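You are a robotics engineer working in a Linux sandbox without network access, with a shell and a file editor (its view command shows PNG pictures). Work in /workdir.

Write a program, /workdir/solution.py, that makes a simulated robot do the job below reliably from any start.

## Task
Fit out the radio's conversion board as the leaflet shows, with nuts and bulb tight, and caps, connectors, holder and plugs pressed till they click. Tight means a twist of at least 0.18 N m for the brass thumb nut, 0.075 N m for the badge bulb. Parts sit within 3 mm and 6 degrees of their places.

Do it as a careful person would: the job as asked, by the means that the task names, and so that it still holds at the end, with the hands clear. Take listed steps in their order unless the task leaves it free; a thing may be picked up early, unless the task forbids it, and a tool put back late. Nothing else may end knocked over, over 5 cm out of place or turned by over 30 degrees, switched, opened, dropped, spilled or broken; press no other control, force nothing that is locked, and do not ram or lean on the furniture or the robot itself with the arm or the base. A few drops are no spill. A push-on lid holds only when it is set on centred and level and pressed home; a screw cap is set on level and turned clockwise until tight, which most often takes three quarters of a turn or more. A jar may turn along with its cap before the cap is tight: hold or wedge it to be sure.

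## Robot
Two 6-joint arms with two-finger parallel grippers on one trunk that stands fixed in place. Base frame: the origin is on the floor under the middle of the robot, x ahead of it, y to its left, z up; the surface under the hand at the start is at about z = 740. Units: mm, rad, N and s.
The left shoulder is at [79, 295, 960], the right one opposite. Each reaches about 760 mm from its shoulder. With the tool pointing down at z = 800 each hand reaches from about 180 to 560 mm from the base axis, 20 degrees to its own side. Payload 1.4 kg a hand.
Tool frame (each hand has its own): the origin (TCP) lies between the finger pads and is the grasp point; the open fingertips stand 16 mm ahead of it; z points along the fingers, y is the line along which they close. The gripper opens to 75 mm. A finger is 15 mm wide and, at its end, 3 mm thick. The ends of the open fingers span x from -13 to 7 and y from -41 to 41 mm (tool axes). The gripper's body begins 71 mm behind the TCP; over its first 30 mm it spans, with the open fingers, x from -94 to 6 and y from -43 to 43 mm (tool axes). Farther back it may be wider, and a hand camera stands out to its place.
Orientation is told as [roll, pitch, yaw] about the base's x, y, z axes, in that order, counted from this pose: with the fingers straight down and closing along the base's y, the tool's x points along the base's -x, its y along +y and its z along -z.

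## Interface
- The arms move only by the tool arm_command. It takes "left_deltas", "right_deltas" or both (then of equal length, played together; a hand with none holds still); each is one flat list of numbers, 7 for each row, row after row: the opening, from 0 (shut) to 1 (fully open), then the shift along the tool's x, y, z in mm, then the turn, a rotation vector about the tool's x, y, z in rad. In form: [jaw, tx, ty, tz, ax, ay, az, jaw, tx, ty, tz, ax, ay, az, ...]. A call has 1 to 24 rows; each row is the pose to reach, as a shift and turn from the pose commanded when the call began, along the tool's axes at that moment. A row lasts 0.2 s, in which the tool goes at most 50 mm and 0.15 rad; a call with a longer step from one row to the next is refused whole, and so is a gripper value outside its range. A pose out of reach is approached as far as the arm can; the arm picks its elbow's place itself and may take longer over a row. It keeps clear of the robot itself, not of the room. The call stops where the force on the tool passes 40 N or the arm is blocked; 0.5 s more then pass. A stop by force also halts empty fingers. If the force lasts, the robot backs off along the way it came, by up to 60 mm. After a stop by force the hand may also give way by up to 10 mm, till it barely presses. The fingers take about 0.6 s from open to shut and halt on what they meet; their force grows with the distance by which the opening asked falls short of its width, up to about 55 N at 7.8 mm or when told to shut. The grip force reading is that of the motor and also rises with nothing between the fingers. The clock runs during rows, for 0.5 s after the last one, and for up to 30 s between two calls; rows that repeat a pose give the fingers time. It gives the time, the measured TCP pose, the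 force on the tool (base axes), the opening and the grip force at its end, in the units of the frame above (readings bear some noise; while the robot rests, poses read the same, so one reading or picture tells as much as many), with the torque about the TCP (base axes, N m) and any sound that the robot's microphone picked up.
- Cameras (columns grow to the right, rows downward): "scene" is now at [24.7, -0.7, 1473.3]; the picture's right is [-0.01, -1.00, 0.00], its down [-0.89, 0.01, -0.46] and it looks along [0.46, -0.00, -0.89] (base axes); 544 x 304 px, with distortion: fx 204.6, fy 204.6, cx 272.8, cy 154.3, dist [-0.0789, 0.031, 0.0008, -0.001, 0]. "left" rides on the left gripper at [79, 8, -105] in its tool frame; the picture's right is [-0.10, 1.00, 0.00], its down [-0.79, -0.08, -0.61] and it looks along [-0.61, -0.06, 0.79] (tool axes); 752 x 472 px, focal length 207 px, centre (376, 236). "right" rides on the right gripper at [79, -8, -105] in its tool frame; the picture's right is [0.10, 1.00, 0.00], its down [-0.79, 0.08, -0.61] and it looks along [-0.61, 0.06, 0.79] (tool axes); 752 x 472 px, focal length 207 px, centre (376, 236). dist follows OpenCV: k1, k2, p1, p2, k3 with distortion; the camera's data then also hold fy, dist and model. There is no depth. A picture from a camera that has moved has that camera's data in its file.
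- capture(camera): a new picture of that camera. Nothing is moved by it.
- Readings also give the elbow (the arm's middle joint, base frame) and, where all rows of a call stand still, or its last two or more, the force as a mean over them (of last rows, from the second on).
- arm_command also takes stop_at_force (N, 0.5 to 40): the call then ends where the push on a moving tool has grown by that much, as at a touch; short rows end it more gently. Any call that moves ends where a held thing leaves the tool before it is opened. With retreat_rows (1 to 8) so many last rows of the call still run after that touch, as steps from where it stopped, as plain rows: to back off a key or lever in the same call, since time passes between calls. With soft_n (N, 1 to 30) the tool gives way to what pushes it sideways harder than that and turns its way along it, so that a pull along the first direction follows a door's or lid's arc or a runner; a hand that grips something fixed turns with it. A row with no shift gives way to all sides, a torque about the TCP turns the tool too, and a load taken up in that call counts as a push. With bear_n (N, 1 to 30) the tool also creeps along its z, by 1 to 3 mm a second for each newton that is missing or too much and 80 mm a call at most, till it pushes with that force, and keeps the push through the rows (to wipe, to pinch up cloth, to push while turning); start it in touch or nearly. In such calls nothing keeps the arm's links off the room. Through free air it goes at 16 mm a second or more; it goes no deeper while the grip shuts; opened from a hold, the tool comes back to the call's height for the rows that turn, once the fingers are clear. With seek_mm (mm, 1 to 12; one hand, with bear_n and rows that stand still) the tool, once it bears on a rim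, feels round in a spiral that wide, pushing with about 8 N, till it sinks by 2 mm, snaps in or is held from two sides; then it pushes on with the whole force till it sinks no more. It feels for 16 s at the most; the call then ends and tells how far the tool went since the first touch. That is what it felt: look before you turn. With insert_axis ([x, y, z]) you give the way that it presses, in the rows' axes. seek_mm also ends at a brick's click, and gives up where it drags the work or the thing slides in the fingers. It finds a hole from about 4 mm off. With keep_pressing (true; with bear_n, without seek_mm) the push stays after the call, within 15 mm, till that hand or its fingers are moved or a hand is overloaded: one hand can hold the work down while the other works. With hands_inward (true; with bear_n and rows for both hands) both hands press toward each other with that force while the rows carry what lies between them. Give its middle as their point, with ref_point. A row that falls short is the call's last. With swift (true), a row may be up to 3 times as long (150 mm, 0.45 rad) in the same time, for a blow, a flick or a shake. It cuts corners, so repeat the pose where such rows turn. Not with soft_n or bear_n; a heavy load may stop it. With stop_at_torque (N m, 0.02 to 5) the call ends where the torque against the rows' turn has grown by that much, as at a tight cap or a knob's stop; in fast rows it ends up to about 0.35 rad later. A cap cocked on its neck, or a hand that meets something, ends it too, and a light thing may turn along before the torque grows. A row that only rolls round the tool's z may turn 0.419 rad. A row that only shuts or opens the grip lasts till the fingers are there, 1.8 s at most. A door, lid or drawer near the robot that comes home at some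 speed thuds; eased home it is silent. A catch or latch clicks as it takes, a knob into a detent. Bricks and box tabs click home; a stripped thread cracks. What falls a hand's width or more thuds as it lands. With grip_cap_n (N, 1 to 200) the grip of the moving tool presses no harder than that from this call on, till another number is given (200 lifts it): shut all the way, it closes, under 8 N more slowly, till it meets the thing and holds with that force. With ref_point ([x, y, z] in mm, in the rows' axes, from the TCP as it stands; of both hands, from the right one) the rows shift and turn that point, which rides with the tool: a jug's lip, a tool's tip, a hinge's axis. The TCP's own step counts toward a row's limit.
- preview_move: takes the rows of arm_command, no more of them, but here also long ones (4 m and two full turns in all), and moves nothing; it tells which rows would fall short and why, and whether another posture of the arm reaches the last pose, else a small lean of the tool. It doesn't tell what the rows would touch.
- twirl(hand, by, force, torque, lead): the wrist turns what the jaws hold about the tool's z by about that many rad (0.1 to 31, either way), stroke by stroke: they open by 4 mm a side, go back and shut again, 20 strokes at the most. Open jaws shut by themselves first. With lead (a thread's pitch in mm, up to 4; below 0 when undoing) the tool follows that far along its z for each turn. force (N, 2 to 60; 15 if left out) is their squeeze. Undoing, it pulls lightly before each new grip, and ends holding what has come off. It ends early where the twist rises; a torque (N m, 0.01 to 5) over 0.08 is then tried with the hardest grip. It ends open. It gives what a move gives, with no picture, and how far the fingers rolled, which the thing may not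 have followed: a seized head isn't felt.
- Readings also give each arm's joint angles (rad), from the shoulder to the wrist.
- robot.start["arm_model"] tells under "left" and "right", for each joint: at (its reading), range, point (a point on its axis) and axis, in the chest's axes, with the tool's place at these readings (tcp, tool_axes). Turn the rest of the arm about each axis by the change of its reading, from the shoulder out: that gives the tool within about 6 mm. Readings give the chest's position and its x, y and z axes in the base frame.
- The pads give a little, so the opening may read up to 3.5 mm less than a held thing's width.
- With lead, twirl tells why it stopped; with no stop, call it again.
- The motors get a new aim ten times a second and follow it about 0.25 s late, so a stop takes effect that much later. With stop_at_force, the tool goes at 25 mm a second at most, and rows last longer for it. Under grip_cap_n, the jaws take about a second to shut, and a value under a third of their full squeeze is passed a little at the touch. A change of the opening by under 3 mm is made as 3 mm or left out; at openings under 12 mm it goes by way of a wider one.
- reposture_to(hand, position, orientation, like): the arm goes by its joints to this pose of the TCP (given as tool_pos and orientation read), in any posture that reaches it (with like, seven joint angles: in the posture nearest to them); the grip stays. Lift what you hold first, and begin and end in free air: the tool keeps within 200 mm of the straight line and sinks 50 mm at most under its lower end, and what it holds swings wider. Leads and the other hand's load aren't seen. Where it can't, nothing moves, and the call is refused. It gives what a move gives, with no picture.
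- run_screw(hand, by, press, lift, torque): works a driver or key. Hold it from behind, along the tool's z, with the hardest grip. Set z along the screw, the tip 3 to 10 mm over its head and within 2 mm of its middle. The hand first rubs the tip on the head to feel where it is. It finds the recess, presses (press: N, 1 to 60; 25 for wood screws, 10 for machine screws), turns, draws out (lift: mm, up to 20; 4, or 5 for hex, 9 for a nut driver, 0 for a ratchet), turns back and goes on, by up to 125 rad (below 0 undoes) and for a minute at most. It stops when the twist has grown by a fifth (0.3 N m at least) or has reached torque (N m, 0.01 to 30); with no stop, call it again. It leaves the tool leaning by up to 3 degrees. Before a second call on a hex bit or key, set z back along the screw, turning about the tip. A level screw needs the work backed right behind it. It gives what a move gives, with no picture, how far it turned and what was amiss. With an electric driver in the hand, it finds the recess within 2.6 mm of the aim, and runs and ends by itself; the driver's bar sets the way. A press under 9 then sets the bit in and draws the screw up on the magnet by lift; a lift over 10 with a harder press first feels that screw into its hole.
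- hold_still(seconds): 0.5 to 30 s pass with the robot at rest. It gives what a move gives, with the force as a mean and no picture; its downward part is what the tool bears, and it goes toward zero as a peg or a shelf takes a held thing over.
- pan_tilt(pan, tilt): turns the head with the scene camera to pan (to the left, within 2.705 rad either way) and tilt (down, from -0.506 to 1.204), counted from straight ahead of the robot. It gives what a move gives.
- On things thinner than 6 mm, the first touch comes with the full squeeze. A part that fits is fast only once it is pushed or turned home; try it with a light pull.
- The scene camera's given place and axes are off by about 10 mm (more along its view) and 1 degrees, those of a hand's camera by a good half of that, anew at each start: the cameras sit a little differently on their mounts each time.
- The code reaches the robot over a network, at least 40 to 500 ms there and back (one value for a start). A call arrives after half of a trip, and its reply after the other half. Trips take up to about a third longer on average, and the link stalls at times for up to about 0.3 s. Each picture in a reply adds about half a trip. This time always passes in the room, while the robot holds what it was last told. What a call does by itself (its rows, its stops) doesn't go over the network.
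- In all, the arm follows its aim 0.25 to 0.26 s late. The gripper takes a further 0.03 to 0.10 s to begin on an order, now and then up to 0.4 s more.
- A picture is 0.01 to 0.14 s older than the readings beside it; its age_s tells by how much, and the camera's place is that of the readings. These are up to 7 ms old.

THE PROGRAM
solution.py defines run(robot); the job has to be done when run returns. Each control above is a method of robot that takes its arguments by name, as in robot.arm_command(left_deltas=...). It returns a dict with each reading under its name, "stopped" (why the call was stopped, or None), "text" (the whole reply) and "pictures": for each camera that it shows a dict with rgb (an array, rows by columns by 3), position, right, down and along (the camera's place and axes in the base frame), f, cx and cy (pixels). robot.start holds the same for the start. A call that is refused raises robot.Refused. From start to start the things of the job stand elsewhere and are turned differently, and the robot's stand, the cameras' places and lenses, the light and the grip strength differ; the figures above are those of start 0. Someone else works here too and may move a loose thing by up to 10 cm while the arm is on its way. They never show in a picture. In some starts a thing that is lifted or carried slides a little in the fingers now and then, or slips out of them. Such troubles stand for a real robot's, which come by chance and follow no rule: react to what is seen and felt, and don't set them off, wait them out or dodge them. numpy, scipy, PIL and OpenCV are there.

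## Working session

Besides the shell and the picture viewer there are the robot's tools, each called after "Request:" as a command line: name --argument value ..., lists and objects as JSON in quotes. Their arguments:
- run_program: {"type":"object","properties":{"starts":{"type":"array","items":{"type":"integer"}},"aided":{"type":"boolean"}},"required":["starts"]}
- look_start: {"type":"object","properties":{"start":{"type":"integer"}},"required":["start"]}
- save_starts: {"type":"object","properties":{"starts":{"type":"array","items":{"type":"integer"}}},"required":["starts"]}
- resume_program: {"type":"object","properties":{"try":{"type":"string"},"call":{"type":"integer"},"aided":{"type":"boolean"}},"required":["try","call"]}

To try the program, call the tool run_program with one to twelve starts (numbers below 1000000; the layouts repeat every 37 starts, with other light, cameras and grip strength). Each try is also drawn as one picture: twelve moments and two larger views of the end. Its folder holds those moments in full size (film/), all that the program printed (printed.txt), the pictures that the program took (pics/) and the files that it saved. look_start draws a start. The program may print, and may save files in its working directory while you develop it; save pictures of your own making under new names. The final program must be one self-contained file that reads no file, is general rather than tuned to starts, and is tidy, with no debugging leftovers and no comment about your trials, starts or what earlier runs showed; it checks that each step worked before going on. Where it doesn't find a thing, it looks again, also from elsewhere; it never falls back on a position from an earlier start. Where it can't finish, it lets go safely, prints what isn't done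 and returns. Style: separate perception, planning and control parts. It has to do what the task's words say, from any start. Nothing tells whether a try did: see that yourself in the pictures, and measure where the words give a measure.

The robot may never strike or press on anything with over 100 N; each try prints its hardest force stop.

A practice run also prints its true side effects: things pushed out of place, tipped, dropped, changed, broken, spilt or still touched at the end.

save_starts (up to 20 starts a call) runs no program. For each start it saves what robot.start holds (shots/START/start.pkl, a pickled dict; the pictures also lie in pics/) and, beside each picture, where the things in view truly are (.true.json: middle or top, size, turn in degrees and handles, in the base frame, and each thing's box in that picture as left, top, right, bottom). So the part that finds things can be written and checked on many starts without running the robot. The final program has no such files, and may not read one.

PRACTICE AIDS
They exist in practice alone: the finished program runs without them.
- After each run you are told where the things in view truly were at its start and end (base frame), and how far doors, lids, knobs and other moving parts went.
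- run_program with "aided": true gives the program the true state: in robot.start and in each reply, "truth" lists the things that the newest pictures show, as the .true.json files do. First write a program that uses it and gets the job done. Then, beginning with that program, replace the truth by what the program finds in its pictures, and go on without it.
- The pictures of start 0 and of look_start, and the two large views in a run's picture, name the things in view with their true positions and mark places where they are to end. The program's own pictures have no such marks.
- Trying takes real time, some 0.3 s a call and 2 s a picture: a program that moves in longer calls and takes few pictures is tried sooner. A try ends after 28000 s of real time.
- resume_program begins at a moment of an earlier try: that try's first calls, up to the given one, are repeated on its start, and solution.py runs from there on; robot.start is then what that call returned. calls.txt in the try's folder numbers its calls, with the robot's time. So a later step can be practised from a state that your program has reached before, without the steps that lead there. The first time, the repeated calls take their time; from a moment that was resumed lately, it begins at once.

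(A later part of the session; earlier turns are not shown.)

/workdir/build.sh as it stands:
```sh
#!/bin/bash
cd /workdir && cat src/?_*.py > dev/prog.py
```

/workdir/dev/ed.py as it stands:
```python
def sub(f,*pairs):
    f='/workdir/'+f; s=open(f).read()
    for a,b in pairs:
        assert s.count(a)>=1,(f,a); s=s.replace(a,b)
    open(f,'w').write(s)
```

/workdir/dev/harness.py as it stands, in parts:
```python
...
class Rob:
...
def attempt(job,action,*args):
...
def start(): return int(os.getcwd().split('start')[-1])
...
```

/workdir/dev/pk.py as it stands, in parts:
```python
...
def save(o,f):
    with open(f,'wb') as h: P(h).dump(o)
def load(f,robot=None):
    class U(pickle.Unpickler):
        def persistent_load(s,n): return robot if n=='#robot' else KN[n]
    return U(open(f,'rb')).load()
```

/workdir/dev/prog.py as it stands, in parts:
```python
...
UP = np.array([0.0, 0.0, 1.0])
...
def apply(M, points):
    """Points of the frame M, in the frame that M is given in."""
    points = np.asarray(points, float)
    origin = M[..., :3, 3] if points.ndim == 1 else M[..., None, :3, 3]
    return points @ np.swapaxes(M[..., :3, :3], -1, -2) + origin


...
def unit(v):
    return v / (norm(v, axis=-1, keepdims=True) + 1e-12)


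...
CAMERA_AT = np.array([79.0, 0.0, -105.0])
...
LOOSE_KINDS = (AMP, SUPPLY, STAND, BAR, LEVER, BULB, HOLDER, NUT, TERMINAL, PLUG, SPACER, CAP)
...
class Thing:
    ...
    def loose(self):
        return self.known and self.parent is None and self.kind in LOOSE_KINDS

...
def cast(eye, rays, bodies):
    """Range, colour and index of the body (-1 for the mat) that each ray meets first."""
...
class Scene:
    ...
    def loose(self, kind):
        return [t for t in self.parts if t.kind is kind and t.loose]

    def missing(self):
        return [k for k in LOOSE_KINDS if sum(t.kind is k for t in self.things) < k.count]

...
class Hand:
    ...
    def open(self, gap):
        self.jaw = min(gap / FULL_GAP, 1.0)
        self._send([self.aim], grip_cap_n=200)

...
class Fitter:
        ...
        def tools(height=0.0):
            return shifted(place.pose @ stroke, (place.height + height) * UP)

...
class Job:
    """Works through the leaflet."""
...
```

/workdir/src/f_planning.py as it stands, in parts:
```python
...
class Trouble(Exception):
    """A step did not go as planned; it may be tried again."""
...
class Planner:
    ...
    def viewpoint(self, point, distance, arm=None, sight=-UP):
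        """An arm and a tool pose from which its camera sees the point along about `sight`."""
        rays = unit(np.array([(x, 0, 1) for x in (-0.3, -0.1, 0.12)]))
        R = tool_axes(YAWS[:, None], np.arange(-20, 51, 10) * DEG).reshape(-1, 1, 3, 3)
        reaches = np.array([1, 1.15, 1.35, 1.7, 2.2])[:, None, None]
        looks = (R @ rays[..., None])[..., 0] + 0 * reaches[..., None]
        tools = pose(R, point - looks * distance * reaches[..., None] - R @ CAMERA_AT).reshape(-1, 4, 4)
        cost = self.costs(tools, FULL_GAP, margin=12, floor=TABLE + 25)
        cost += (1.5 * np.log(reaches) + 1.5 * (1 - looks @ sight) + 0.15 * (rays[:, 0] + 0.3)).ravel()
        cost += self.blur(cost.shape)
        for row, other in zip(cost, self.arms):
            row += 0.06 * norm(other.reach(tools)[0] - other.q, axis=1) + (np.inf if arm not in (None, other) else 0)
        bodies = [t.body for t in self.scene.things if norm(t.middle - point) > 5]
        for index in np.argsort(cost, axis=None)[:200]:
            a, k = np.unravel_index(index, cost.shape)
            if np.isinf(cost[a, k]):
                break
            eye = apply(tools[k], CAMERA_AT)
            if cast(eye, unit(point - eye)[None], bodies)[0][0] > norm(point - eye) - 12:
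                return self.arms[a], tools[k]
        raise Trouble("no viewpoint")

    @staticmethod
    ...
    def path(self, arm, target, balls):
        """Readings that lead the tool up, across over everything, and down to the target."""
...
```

```bash
cd /workdir && cat runs/025_start74/sum.txt; ls runs/025_start74; awk '/STEP fit 19/{p=1} p' runs/025_start74/log.txt | grep -v "^[0-9]* capture" | sed -E 's/array\(//; s/ +/ /g; s/<fit\b//; s/<set_in//; s/, +/ /g; s/\[ /[/g' | cut -c1-170 | head -150
```

```text
find_board 0
explore 4
fit 16 lever connector 30 [33: the lever connector is not where it was] l
fit 17 lever connector 74 [76: the lever connector is not where it was]
fit 18 lamp holder 101
fit 19 bulb 129 [138: move stopped: stopped in row 4 (left hand): the force on the tool pass] m ~
tighten 19 bulb 174 5.62 [250: the bulb does not get tight] 8.62 [296: the bulb does not get tight] 11.62 [342: the bulb does not get tight]
cpu 46
calls.txt
ck101.pkl
ck129.pkl
ck174.pkl
ck30.pkl
ck344.pkl
ck4.pkl
ck74.pkl
film
film.png
log.txt
pics
printed.txt
solution.py
st
sum.txt
STEP fit 19 bulb
 LEG bulb [388. 337. 751.] left cost 1.5 yaw -30 tilt 50 -> yaw -154 tilt -41 final width 22.4
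130 245s r park<travel<pick 16 [274. -485.8 998.9] F [4. -2.7 1.9] M [-0.02 -0.04 -0.05] gap 75.0 0.1
131 249s l travel<pick<fetch 14 [369.5 342.4 785.3] F [0.7 0.1 2.2] M [0. 0.08 0.09] gap 36.0 0.0
 fit board 488 0.81 1 [-0.6 0.3 -1.2 -0.1 0.1 0. ]
 fit bulb 116 0.67 6 [2.2 -0.5 -0.3 0.2 0.4 -0.8]
133 251s l glide<pick<fetch 3 [369.8 345. 768.5] F [-1. -1.2 2.3] M [-0.02 0.07 0.06] gap 36.0 0.1
134 253s l glide<pick<fetch 3 [370. 342. 754.2] F [-11. 1.8 16.4] M [0.13 0.05 -0.08] gap 35.9 0.1
 fit board 314 0.72 2 [-0.7 -0.2 -0.6 -0.2 0.1 -0.2]
 fit bulb 64 0.59 3 [1.1 -0.4 0.1 0.2 0.3 -0.3]
136 255s l settle<pick<fetch 4 [370.2 342.1 754.1] F [-14.7 2.4 21.2] M [0.51 -0.16 0.26] gap 35.5 0.1
137 257s l settle<pick<fetch 4 [370.5 342.1 754. ] F [-18.8 4.1 25.3] M [0.61 -0.2 0.34] gap 35.5 0.0
138 259s l settle<pick<fetch 4 [369.8 341.9 754.8] F [-5.1 1.6 8.9] M [0.22 -0.04 0.15] gap 35.8 0.0 stops so far: 1 the hardest at 43 N stopped in row 4 (left hand): the
 TROUBLE move stopped: stopped in row 4 (left hand): the force on the tool passed its limit at 43 N (the readings are from after the stop); the commanded pose is now the 
139 260s l open<recover<do 1 [368.4 339.7 755.1] F [-9.66 2.71 12.26] M [0.41 -0.18 0.25] gap 42.4 0.1 stops so far: 1 the hardest at 43 N
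140 262s l glide<recover<do 6 [368. 338.6 800.1] F [-0.3 -0.8 -2.5] M [0.03 -0.03 0. ] gap 42.8 0.1 stops so far: 1 the hardest at 43 N
 LEG bulb [389. 338. 751.] left cost 1.6 yaw -31 tilt 40 -> yaw -153 tilt -51 final width 22.4
141 265s l travel<pick<fetch 4 [372.5 341.2 784.4] F [-3. -0.1 2.6] M [-0.02 0.02 0.01] gap 36.8 0.1 stops so far: 1 the hardest at 43 N
 fit board 455 0.81 1 [0.4 -0.2 0. -0.2 -0.1 0. ]
 fit bulb 113 0.72 0 [0.1 -0.1 -0.2 0.1 0.1 -0.2]
143 267s l glide<pick<fetch 3 [373.3 344.2 769.9] F [0.3 -1. 2.4] M [-0.01 0.08 0.02] gap 36.8 0.0 stops so far: 1 the hardest at 43 N
144 269s l glide<pick<fetch 3 [373.1 344. 755.7] F [-0.7 0.7 3.8] M [-0.06 0.11 -0.04] gap 36.8 0.1 stops so far: 1 the hardest at 43 N
 fit board 396 0.82 2 [-0.6 -0.3 0.1 -0.2 0.1 0.1]
 fit bulb 114 0.80 4 [1.8 -1.4 -0.4 0.1 0.2 -0.4]
146 272s l close<pick<fetch 2 [373.6 342.8 755.3] F [-1.57 -0.47 3.94] M [-0.04 0.09 -0.01] gap 20.6 15.9 stops so far: 1 the hardest at 43 N
147 273s l glide<rise<pick 3 [374. 343.9 777.5] F [-0.2 -0.2 -3.1] M [0.02 -0.01 0.05] gap 20.6 16.4 stops so far: 1 the hardest at 43 N
 fit bulb 90 0.79 4 [5.1 -3.6 -0.9 0.4 0.6 0.6]
149 277s l travel<come_over 12 [505.2 244.8 866. ] F [0.7 -0.1 1. ] M [-0.07 0.05 -0.02] gap 20.6 16.7 stops so far: 1 the hardest at 43 N
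150 281s l travel<come_over 12 [519.3 -9.8 861.9] F [-0.8 1.4 0.5] M [-0.01 0.07 0.01] gap 20.6 16.1 stops so far: 1 the hardest at 43 N
 at [-2.8 -0.1 43.5 -0.1 0.4 -0. ]
 fit board 672 0.84 5 [0.5 -0.4 0.2 0.3 -0.1 0.2]
 fit bulb 94 0.73 1 [0.2 0.1 -1.3 0.5 -0.5 -0. ]
152 283s l glide<come_over 3 [522.7 -7.4 847.6] F [-0.2 -2.4 -0.4] M [-0.02 0.07 0.02] gap 20.6 16.4 stops so far: 1 the hardest at 43 N
 at [-0.7 -0.2 29.1 0.2 -0.1 0. ]
 fit board 732 0.85 4 [-0.4 -1.3 0. 0.1 -0. -0.1]
 fit lamp holder 22 0.46 0 [-0.1 -0. 0.5 -0. -0.1 -0. ]
 fit bulb 93 0.82 1 [-0. -0. -0.6 0.3 -0.1 -0. ]
 seen [0.2 -0.7 28.5 0.4 0.1 -0. ] slid [1.9 1.5 3.2] sd [0.4 0.5]
154 285s l glide 3 [522.8 -7.1 837.4] F [2.1 -3.5 0.5] M [0.02 0.04 0.03] gap 20.6 16.3 stops so far: 1 the hardest at 43 N
 at [0.3 0.5 18.9 0. -0.1 -0. ]
 fit board 756 0.85 2 [-0.1 -0.5 -0. 0.1 0. 0. ]
 fit lamp holder 26 0.41 0 [0. 0.3 -0.5 -0.1 0.1 0. ]
 fit lamp holder 28 0.41 0 [0. 0.5 0.3 -0. -0. -0. ]
 fit bulb 97 0.84 0 [0.1 0. -0.9 0.1 -0.1 -0. ]
 seen [0.3 -0.6 18.7 0.2 0.1 -0. ] slid [1.9 1.5 3.2] sd [0.4 0.5]
156 288s l settle 4 [521.2 -6.7 837.6] F [2.9 -4.3 -2.1] M [-0.01 0.03 0.03] gap 20.6 15.8 stops so far: 1 the hardest at 43 N
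 at [-0.4 2. 19.2 0.3 -0.1 0. ]
157 289s l settle 4 [523.8 -9. 842.2] F [-0.2 0.1 1.1] M [0.02 0.08 0. ] gap 20.6 16.4 stops so far: 1 the hardest at 43 N
 at [0.4 -1.7 23.8 -0.1 -0.2 0. ]
158 291s l settle 3 [523.1 -7.3 841. ] F [0.8 -0.3 1.9] M [0.03 0. 0. ] gap 20.6 16.1 stops so far: 1 the hardest at 43 N
 at [0.5 0.2 22.5 -0. -0.1 -0. ]
159 292s l settle 4 [523.5 -7.2 839.1] F [-3.8 5.1 0.8] M [-0.03 0.05 -0.02] gap 20.6 16.4 stops so far: 1 the hardest at 43 N
 at [0.9 0.2 20.6 0.2 -0.1 0. ]
160 294s l glide 4 [522.6 -7.7 832.1] F [-1.3 -0.4 2.4] M [-0.04 0.03 0.01] gap 20.6 16.1 stops so far: 1 the hardest at 43 N
 at [2.4 1.4 13.8 0.3 -1.1 -0. ]
 MISSED [0.55 0.29] next [-0.5 -0.5]
161 296s l glide 4 [522.9 -8.5 841.1] F [-0.6 0.9 -1.5] M [0.05 -0.07 -0.01] gap 20.6 15.9 stops so far: 1 the hardest at 43 N
 at [1.8 0.4 22.7 0.3 -0.7 0. ]
162 297s l glide 2 [522.8 -7.8 838.8] F [1.1 -2.8 -0.1] M [0.02 -0.03 0.08] gap 20.6 16.3 stops so far: 1 the hardest at 43 N
 at [1.7 0.9 20.4 0.3 -0.7 -0. ]
 fit board 750 0.83 1 [0.2 0.8 0.1 0.1 0. 0.1]
 fit lamp holder 26 0.54 0 [-0.2 0.2 0.2 -0.2 -0.1 -0. ]
 fit bulb 94 0.73 0 [0.2 0.1 -1.1 0.1 -0.2 -0. ]
 seen [0.7 -1.2 20.6 0.5 -0.5 0. ] slid [1.9 1.6 3.3] sd [0.4 0.4]
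164 300s l settle 4 [521.7 -7.4 839.8] F [-0.9 2.8 1. ] M [0.02 -0.02 0.02] gap 20.6 16.4 stops so far: 1 the hardest at 43 N
 at [-0.9 0.2 21.5 -0. -0.1 0. ]
165 301s l glide 4 [521.8 -7.5 830.3] F [-3.8 4.5 1.5] M [0.05 -0.02 0.01] gap 20.6 16.2 stops so far: 1 the hardest at 43 N
 at [-0.6 0.2 12. -0.1 -0.2 0. ]
166 303s l glide 3 [522. -7.7 823.8] F [0.3 0.6 2.1] M [0.06 0. 0.02] gap 20.6 16.3 stops so far: 1 the hardest at 43 N
 at [-0.8 -0.2 5.5 -0.1 -0.1 0. ]
 fit board 789 0.84 2 [-0.4 -0.9 -0.1 0.1 -0.1 -0.1]
 fit lamp holder 26 0.12 0 [0.1 0.1 -0.3 0. -0. 0. ]
 fit lamp holder 30 0.19 1 [0.7 0.3 -0.3 -0.1 0.1 0. ]
 fit bulb 91 0.69 1 [-0.1 -0.1 0. 0.2 -0.1 -0. ]
 fit bulb 103 0.91 2 [-1.3 -0.7 0.4 -2.1 4.1 0.1]
 SLID
 seen [-3.6 -1.1 4.3 0.1 4.7 -0. ] slid [-1.5 0.1 -1.3] sd [0.4 0.6]
168 305s l open<let_go 1 [522.5 -8. 823.8] F [-1.42 1.85 0.98] M [0. -0.06 -0.02] gap 28.6 0.0 stops so far: 1 the hardest at 43 N
169 306s l glide<withdraw<let_go 4 [512.1 -15.6 847.8] F [0.2 -0.2 -2. ] M [-0.01 0.02 0. ] gap 28.6 0.1 stops so far: 1 the hardest at 43 N
 fit board 782 0.87 2 [-0.1 -0.9 0.7 0. -0.1 -0. ]
 fit bulb 105 0.91 8 [3.1 0.7 -0.3 -0.1 -0. 0. ]
171 311s l park<travel<observe 15 [475.5 368.6 933.7] F [5.6 -0.2 -0.5] M [0.02 -0.03 -0.01] gap 75.0 0.0 stops so far: 1 the hardest at 43 N
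172 315s l park<travel<observe 15 [266.5 475.1 996.4] F [1.2 0.3 -0.6] M [0.05 0.01 -0.03] gap 75.0 0.1 stops so far: 1 the hardest at 43 N
173 320s r travel<observe<views_of 18 [535.9 12.4 932.6] F [-6.9 -2.7 -1.6] M [-0.03 0.03 -0.02] gap 75.0 0.0 stops so far: 1 the hardest at 43 N
 fit board 599 0.75 5 [1.4 -0.9 1.6 0.1 -0.2 -0.3]
 fit bulb 96 0.91 4 [2. 0.8 -1.1 0.5 0.6 0. ]
 RESTS [1.52 -0.05 4.54 0.47 0.1 0. ]
CHECKPOINT 174
STEP tighten 19 bulb
 STROKE right 19 yaw 102 tilt 31
175 324s r travel<come_over<screw 8 [522. -16.2 853.7] F [-9.6 -3.2 -1.1] M [0.01 -0.06 -0.05] gap 32.5 0.1 stops so far: 1 the hardest at 43 N
 fit board 754 0.61 6 [1.3 -1. 2.1 0.1 -0.3 -0.1]
177 325s r glide<come_over<screw 1 [521.3 -15.6 854.9] F [-8.9 -4.7 -1.5] M [-0.01 -0.04 0. ] gap 32.5 0.0 stops so far: 1 the hardest at 43 N
 fit board 764 0.61 3 [-0.4 -0.3 0.8 -0. -0.1 0. ]
179 328s r glide<screw<tighten 3 [520. -16.7 840. ] F [6.8 4. -0.5] M [-0.04 0.02 -0.03] gap 32.5 0.1 stops so far: 1 the hardest at 43 N
180 329s r settle<screw<tighten 4 [518.8 -15.4 833.1] F [8.7 3.4 0.3] M [-0.07 0.05 -0.08] gap 32.5 0.0 stops so far: 1 the hardest at 43 N
181 331s r settle<screw<tighten 4 [519.2 -14.9 833.2] F [7.8 2.5 -0.1] M [-0.04 0.04 -0.03] gap 32.5 0.0 stops so far: 1 the hardest at 43 N
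182 333s r close<screw<tighten 2 [520.4 -13.9 835.6] F [-0.86 -0.4 0.06] M [0.08 0. 0.01] gap 20.6 16.8 stops so far: 1 the hardest at 43 N
183 338s r screw<tighten 21 [520. -7.5 836. ] F [-6.3 -6.3 0.2] M [-0.02 -0.02 0.02] gap 20.6 16.4 stops so far: 1 the hardest at 43 N
184 340s r open<screw<tighten 1 [520.3 -7.9 836.2] F [0.27 0. -0.78] M [-0.07 0.05 0.03] gap 32.8 0.1 stops so far: 1 the hardest at 43 N
185 344s r screw<tighten 19 [522.5 -14.7 837.6] F [-6. -2.6 0. ] M [-0.01 -0.03 -0.04] gap 32.8 0.1 stops so far: 1 the hardest at 43 N
186 346s r close<screw<tighten 2 [520.5 -14.5 837.3] F [-1.18 -0.47 1.53] M [-0.06 0. 0.04] gap 20.9 16.4 stops so far: 1 the hardest at 43 N
187 352s r screw<tighten 21 [521. -7.8 837.5] F [-6.9 -7.5 -0.2] M [0.02 -0.03 0.09] gap 20.6 16.3 stops so far: 1 the hardest at 43 N
188 353s r open<screw<tighten 1 [520.7 -7.1 835.8] F [-1.44 -2.23 -0.01] M [-0.04 0.04 0.06] gap 32.8 0.0 stops so far: 1 the hardest at 43 N
189 358s r screw<tighten 19 [522.8 -14.5 836.3] F [-6.4 -2.6 -0.1] M [0.01 -0.02 -0.02] gap 32.8 0.0 stops so far: 1 the hardest at 43 N
190 360s r close<screw<tighten 2 [520. -14.7 833. ] F [-3.6 -1.22 -0.06] M [0.01 -0.06 0.01] gap 20.6 16.6 stops so far: 1 the hardest at 43 N
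191 365s r screw<tighten 21 [519.4 -7.7 832.9] F [-7.7 -7.7 -1. ] M [0.03 -0.07 0.08] gap 20.6 16.3 stops so far: 1 the hardest at 43 N
192 366s r open<screw<tighten 1 [521.5 -5.2 836. ] F [-2.13 -2.39 -0.66] M [0.03 -0.01 0.05] gap 32.8 0.0 stops so far: 1 the hardest at 43 N
193 371s r screw<tighten 19 [521.4 -15.1 834.8] F [-10.1 -3.9 -0.4] M [-0.01 -0.01 -0.05] gap 32.8 0.1 stops so far: 1 the hardest at 43 N
194 373s r close<screw<tighten 2 [518.6 -15.1 832.4] F [1.56 0.6 0.42] M [0.05 -0.01 0.02] gap 20.6 16.7 stops so far: 1 the hardest at 43 N
195 378s r screw<tighten 21 [519.3 -8. 833. ] F [7.5 5.7 1.3] M [-0.03 0.11 0.04] gap 20.6 16.5 stops so far: 1 the hardest at 43 N
196 379s r open<screw<tighten 1 [521.5 -6.8 835.3] F [-1.78 -1.73 0.01] M [-0.06 -0.02 0.01] gap 32.8 0.0 stops so far: 1 the hardest at 43 N
197 384s r screw<tighten 19 [522.5 -15.5 833.4] F [-9. -2.8 -0.6] M [-0.08 -0.06 -0.06] gap 32.8 0.0 stops so far: 1 the hardest at 43 N
 fit board 708 0.89 21 [-0.4 0.6 1. 0.1 0.4 -0.9]
 fit board 710 0.87 4 [-0.4 0.7 1. 0.1 0.3 -1. ]
199 386s r glide<screw<tighten 3 [518.8 -16.7 834.1] F [8.5 3.6 -0.6] M [-0.04 0.03 0. ] gap 32.8 0.0 stops so far: 1 the hardest at 43 N
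200 388s r settle<screw<tighten 3 [518.2 -13.4 834.6] F [-4.9 -2.9 -1.2] M [-0.04 0. -0.01] gap 32.8 0.0 stops so far: 1 the hardest at 43 N
201 389s r settle<screw<tighten 3 [516.3 -14.3 830.2] F [6.7 2.4 -0.3] M [-0.02 0.01 0.04] gap 32.8 0.1 stops so far: 1 the hardest at 43 N
202 392s r close<screw<tighten 2 [516.1 -14.7 829.5] F [3.11 0.91 0.02] M [-0.09 0.02 0.04] gap 20.9 16.7 stops so far: 1 the hardest at 43 N
203 397s r screw<tighten 21 [516.7 -8.1 829.7] F [-6.4 -6. 0.7] M [0.02 -0.07 0.02] gap 20.8 15.5 stops so far: 1 the hardest at 43 N
204 398s r open<screw<tighten 1 [517. -7.5 829.3] F [1.37 0.35 -1.28] M [-0.02 0.03 0.05] gap 32.8 0.0 stops so far: 1 the hardest at 43 N
205 403s r screw<tighten 19 [519.4 -14.2 832.1] F [-7.8 -3. -0.4] M [-0.01 -0.04 -0.05] gap 32.8 0.0 stops so far: 1 the hardest at 43 N
206 405s r close<screw<tighten 2 [516.2 -14.6 830.3] F [1.62 0.83 0.61] M [-0.05 -0.02 0.03] gap 21.1 16.5 stops so far: 1 the hardest at 43 N
207 410s r screw<tighten 21 [517.4 -9.8 830.6] F [-8.4 -9.2 -0.7] M [-0.04 -0.02 0.15] gap 20.9 16.4 stops so far: 1 the hardest at 43 N
208 412s r open<screw<tighten 1 [519.3 -6.3 832.6] F [-6.11 -5.86 -0.03] M [-0.02 -0.01 0.03] gap 32.9 0.0 stops so far: 1 the hardest at 43 N
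209 416s r screw<tighten 19 [518.9 -14.3 831. ] F [-8. -4.5 -0.2] M [-0.01 -0.02 -0.05] gap 32.9 0.1 stops so far: 1 the hardest at 43 N
210 418s r close<screw<tighten 2 [517.4 -14.6 830.7] F [-5.53 -2.34 0.8 ] M [0.04 -0.05 -0.01] gap 21.4 16.3 stops so far: 1 the hardest at 43 N
211 426s r screw<tighten 21 [518.4 -8.8 830.7] F [-5.5 -6.1 -0.1] M [-0.04 -0.05 0.12] gap 20.4 16.3 stops so far: 1 the hardest at 43 N
212 427s r open<screw<tighten 1 [519.5 -6.9 831.5] F [-7.06 -6.5 -0.09] M [-0.02 0. 0.03] gap 32.4 0.0 stops so far: 1 the hardest at 43 N
213 431s r screw<tighten 19 [519.1 -15.6 831.6] F [-7.4 -2.3 -0.2] M [-0.05 -0.02 -0.05] gap 32.4 0.1 stops so far: 1 the hardest at 43 N
214 434s r close<screw<tighten 2 [516.3 -16.9 828.4] F [-4.11 -1.02 0.13] M [-0.06 -0.05 -0.01] gap 21.1 15.8 stops so far: 1 the hardest at 43 N
215 440s r screw<tighten 21 [516.2 -8.9 828.9] F [6.3 4.6 1.9] M [-0.12 0.09 0.15] gap 21.1 16.2 stops so far: 1 the hardest at 43 N
216 441s r open<screw<tighten 1 [517.3 -6.9 828.5] F [3.65 3.04 0.48] M [-0.1 0.02 0.05] gap 32.2 0.1 stops so far: 1 the hardest at 43 N
217 446s r screw<tighten 19 [518.3 -14.8 830.3] F [-9.7 -4.1 0.2] M [-0.03 -0.03 -0.03] gap 32.2 0.1 stops so far: 1 the hardest at 43 N
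 fit board 697 0.89 17 [-2.5 -0.9 0.6 0.1 0.3 -0.8]
219 448s r glide<screw<tighten 2 [517.3 -15.9 830.7] F [6.2 2.3 0.9] M [0.02 -0.05 -0.01] gap 32.2 0.1 stops so far: 1 the hardest at 43 N
220 449s r settle<screw<tighten 3 [515.8 -17.4 830.2] F [-2.4 -1.5 -0.3] M [-0.06 0.03 0.01] gap 32.2 0.1 stops so far: 1 the hardest at 43 N
221 451s r close<screw<tighten 2 [515.5 -16.2 830.6] F [0.04 0.48 0.94] M [-0.04 -0.01 -0.01] gap 20.4 16.1 stops so far: 1 the hardest at 43 N
222 458s r screw<tighten 21 [516.8 -10.9 831.4] F [3.3 1.6 0. ] M [-0.02 0.01 0.17] gap 20.4 16.2 stops so far: 1 the hardest at 43 N
223 460s r open<screw<tighten 1 [515.2 -9.8 828.3] F [3.18 1.85 0.09] M [-0.07 -0.02 0.03] gap 32.4 0.0 stops so far: 1 the hardest at 43 N
224 464s r screw<tighten 19 [517.7 -16.3 830.3] F [3.3 1.2 0.7] M [-0.04 0.02 -0.03] gap 32.4 0.0 stops so far: 1 the hardest at 43 N
225 466s r close<screw<tighten 2 [515. -17.2 826.5] F [1.42 0.91 0.14] M [-0.1 0.08 0.04] gap 21.1 16.2 stops so far: 1 the hardest at 43 N
226 472s r screw<tighten 21 [514. -10.4 828.4] F [-1.3 -3.3 0. ] M [-0.01 -0.01 0.16] gap 21.1 16.0 stops so far: 1 the hardest at 43 N
227 474s r open<screw<tighten 1 [514.3 -8.8 827.9] F [2.47 1.21 0.04] M [-0.06 0.05 0.03] gap 32.2 0.1 stops so far: 1 the hardest at 43 N
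228 478s r screw<tighten 19 [516.1 -15.8 830.1] F [-8.8 -4.9 0.3] M [-0.04 -0.03 -0.06] gap 32.2 0.6 stops so far: 1 the hardest at 43 N
229 480s r close<screw<tighten 2 [514.2 -15.8 830. ] F [1.41 0.62 1.84] M [-0.09 0.02 0.03] gap 20.5 15.9 stops so far: 1 the hardest at 43 N
230 487s r screw<tighten 21 [514.4 -11.5 830. ] F [0.7 -1.3 -0.7] M [-0.07 0.06 0.15] gap 20.4 16.8 stops so far: 1 the hardest at 43 N
231 488s r open<screw<tighten 1 [515. -9.7 830. ] F [3.14 1.87 0.39] M [-0.1 0. 0.04] gap 32.4 0.0 stops so far: 1 the hardest at 43 N
232 493s r screw<tighten 19 [516.4 -16.2 830.4] F [-8.9 -3.6 -0.3] M [0.02 -0.03 -0.02] gap 32.4 0.4 stops so far: 1 the hardest at 43 N
233 495s r close<screw<tighten 2 [513.8 -16.7 830.4] F [-3.22 -1.14 1.17] M [-0.1 0.02 -0.03] gap 21.4 16.6 stops so far: 1 the hardest at 43 N
```

```bash
cd /workdir && for r in 0 1 37 38 75; do echo "== $r"; cat runs/025_start$r/sum.txt; done; cat dev/pk.py; cat dev/vw.py; python -c "
import json
d=json.load(open('shots/1/pics/000_scene.true.json')) if 0 else None
"; ls shots/1 shots/1/pics
```

```text
== 0
find_board 0
explore 4
fit 0 spacer 30
fit 1 spacer 58
fit 2 spacer 83 ~ m
fit 3 spacer 108 ~
fit 4 amplifier 131 m m
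fit 5 cap 163 l
fit 6 cap 210 [217: the cap is not where it was] l ~
fit 9 terminal block 261 l
fit 10 terminal block 311
cpu 109
== 1
find_board 0
explore 4
fit 0 spacer 31
fit 1 spacer 54 [57: the spacer is not where it was]
fit 2 spacer 80
fit 3 spacer 100
fit 4 amplifier 122
fit 5 cap 143 l
fit 6 cap 194
fit 9 terminal block 221 l m m m m
fit 10 terminal block 340 [344: no way to take the terminal block to its place] [350: no way to take the terminal block to its place] [356: no way to take the terminal block to its place]
cpu 86
== 37
find_board 0
explore 4
fit 11 power supply 30
fit 12 clamp bar 51
fit 13 thumb nut 72 ~
run_down 13 thumb nut 94 4.50
fit 14 thumb nut 156
tighten 14 thumb nut 178 6.31
tighten 13 thumb nut 268 6.08
tighten 14 thumb nut 304 6.31
cpu 42
== 38
find_board 0
explore 4
fit 11 power supply 31 [31: no way to take the power supply to its place] [33: no way to take the power supply to its place] [35: no way to take the power supply to its place]
cpu 23
== 75
find_board 0
explore 4 [25: no viewpoint]
fit 16 lever connector 55 l m m m m m poke1
fit 17 lever connector 189 l
fit 18 lamp holder 230 l m
fit 19 bulb 291 ~ l m
tighten 19 bulb 340 5.50 [449: the bulb does not get tight] 8.50 [512: the bulb does not get tight] 11.50 [576: the bulb does not get tight]
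cpu 69
import pickle,prog
KN={v.name:v for v in vars(prog).values() if isinstance(v,prog.Kind)}
class P(pickle.Pickler):
    def persistent_id(s,o): return o.name if isinstance(o,prog.Kind) else '#robot' if getattr(type(o),'IS_ROBOT',0) else None
def save(o,f):
    with open(f,'wb') as h: P(h).dump(o)
def load(f,robot=None):
    class U(pickle.Unpickler):
        def persistent_load(s,n): return robot if n=='#robot' else KN[n]
    return U(open(f,'rb')).load()
import pickle,cv2,numpy as np
from kin import *
def virt(p,P,span,n=360):
    "virtual camera looking at P, span mm wide"
    C=camT(p); d=np.array(P,float)-C[:3,3]; L=np.linalg.norm(d); z=d/L
    x=-C[:3,0]; x=x-z*(x@z); x/=np.linalg.norm(x); y=np.cross(z,x)
    a=(np.arange(n)-n/2)/n*span/L; X,Y=np.meshgrid(a,a)
    D=(X[...,None]*x+Y[...,None]*y+z)@C[:3,:3]
    return cv2.remap(p['rgb'][...,::-1].copy(),(p['cx']+p['f']*D[...,0]/D[...,2]).astype('f4'),(p['cy']+p['f']*D[...,1]/D[...,2]).astype('f4'),cv2.INTER_CUBIC)
def grid(ims,n):
    ims=list(ims)
    while len(ims)%n: ims.append(ims[0]*0)
    return np.vstack([np.hstack(ims[i:i+n]) for i in range(0,len(ims),n)])
def gam(im,g=0.7): return (255*(im/255.)**g).astype('u1')
shots/1:
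pics
start.pkl

shots/1/pics:
000_left.json
000_left.png
000_left.true.json
000_right.json
000_right.png
000_right.true.json
000_scene.json
000_scene.png
000_scene.true.json
```

```bash
cd /workdir && python -c "
import json
d=json.load(open('shots/1/pics/000_scene.true.json'))
print(type(d), d.keys() if isinstance(d,dict) else '')
for t in (d['things'] if isinstance(d,dict) else d): print({k:v for k,v in t.items() if k not in('box',)})
" | cut -c1-220; grep -l "true.json" dev/*.py; head -c 1500 dev/x5.py
```

```text
<class 'dict'> dict_keys(['time_s', 'things'])
{'name': 'conversion board', 'centre': [569.0, 34.0, 778.0], 'size': [260.0, 190.0, 75.0], 'yaw': -89.0, 'tilt': 0, 'foot_top_z': [740.0, 815.0]}
{'name': 'red amplifier module', 'centre': [636.0, -179.0, 751.0], 'size': [110.0, 76.0, 23.0], 'yaw': -80.0, 'tilt': 0, 'foot_top_z': [740.0, 763.0]}
{'name': 'white spacer', 'centre': [394.0, -225.0, 747.0], 'size': [12.0, 12.0, 14.0], 'yaw': -48.0, 'tilt': 0, 'foot_top_z': [740.0, 754.0]}
{'name': 'white spacer', 'centre': [646.0, -331.0, 747.0], 'size': [12.0, 12.0, 14.0], 'yaw': -163.0, 'tilt': 0, 'foot_top_z': [740.0, 754.0]}
{'name': 'white spacer', 'centre': [448.0, -179.0, 747.0], 'size': [12.0, 12.0, 14.0], 'yaw': -62.0, 'tilt': 0, 'foot_top_z': [740.0, 754.0]}
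{'name': 'white spacer', 'centre': [485.0, -363.0, 747.0], 'size': [12.0, 12.0, 14.0], 'yaw': 74.0, 'tilt': 0, 'foot_top_z': [740.0, 754.0]}
{'name': 'black power supply', 'centre': [568.0, 251.0, 756.0], 'size': [120.0, 43.0, 32.0], 'yaw': 132.0, 'tilt': 0, 'foot_top_z': [740.0, 772.0]}
{'name': 'wooden clamp bar', 'centre': [441.0, 408.0, 746.0], 'size': [22.0, 90.0, 12.0], 'yaw': -151.0, 'tilt': 0, 'foot_top_z': [740.0, 752.0]}
{'name': 'black post cap', 'centre': [514.0, -170.0, 746.0], 'size': [12.0, 12.0, 15.0], 'yaw': -27.0, 'tilt': 90, 'foot_top_z': [740.0, 752.0]}
{'name': 'black post cap', 'centre': [523.0, -237.0, 746.0], 'size': [12.0, 12.0, 15.0], 'yaw': 89.0, 'tilt': 90, 'foot_top_z': [740.0, 752.0]}
{'name': 'black post cap', 'centre': [524.0, -291.0, 746.0], 'size': [12.0, 12.0, 15.0], 'yaw': 164.0, 'tilt': 90, 'foot_top_z': [740.0, 752.0]}
{'name': 'green terminal block', 'centre': [605.0, -368.0, 746.0], 'size': [17.0, 13.0, 22.0], 'yaw': -16.0, 'tilt': 90, 'foot_top_z': [740.0, 753.0]}
{'name': 'green terminal block', 'centre': [467.0, -241.0, 746.0], 'size': [17.0, 13.0, 22.0], 'yaw': 80.0, 'tilt': 90, 'foot_top_z': [740.0, 753.0]}
{'name': 'brass thumb nut', 'centre': [722.0, 373.0, 747.0], 'size': [26.0, 26.0, 15.0], 'yaw': -151.0, 'tilt': 0, 'foot_top_z': [740.0, 755.0]}
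{'name': 'brass thumb nut', 'centre': [392.0, 202.0, 747.0], 'size': [26.0, 26.0, 15.0], 'yaw': 50.0, 'tilt': 0, 'foot_top_z': [740.0, 755.0]}
{'name': 'green lever connector', 'centre': [434.0, 113.0, 747.0], 'size': [30.0, 20.0, 14.0], 'yaw': -170.0, 'tilt': 0, 'foot_top_z': [740.0, 754.0]}
dev/u2.py
from sv import *
cv2.imwrite('/workdir/v/a.png',grid([panel('025_start74',n,sp) for n,sp in((135,110),(178,60),(198,60),(237,60))],4))
```

```bash
cd /workdir && python - <<'E'
import sys; sys.path.insert(0,'dev')
from ed import sub
sub('src/f_planning.py',("""        bodies = [t.body for t in self.scene.things if norm(t.middle - point) > 5]
        for index in np.argsort(cost, axis=None)[:200]:
            a, k = np.unravel_index(index, cost.shape)
            if np.isinf(cost[a, k]):
                break
            eye = apply(tools[k], CAMERA_AT)
            if cast(eye, unit(point - eye)[None], bodies)[0][0] > norm(point - eye) - 12:
                return self.arms[a], tools[k]
        raise Trouble("no viewpoint")
""","""        sights = apply(tools, CAMERA_AT) - point
        bodies = [t.body for t in self.scene.things if norm(t.middle - point) > 5]
        cost += 2.0 * (cast(point + 6 * UP, unit(sights), bodies)[0] < norm(sights, axis=1))
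        a, k = np.unravel_index(cost.argmin(), cost.shape)
        if np.isinf(cost[a, k]):
            raise Trouble("there is no viewpoint")
        return self.arms[a], tools[k]
"""))
E
./build.sh && cat > solution.py <<'E'
import sys; sys.path.insert(0,'/workdir/dev')
from harness import *
def run(robot):
    job=Job(Rob(robot))
    job.attempt(job.fitter.find_board); job.attempt(job.fitter.explore)
    print('missing',[k.name for k in job.scene.missing()],[(k.name,n) for k in LOOSE_KINDS if (n:=len(job.scene.loose(k)))>k.count],file=SUM)
    pk.save(job,'/workdir/dev/ex%d.pkl'%start())
E
```

```text
(no output)
```

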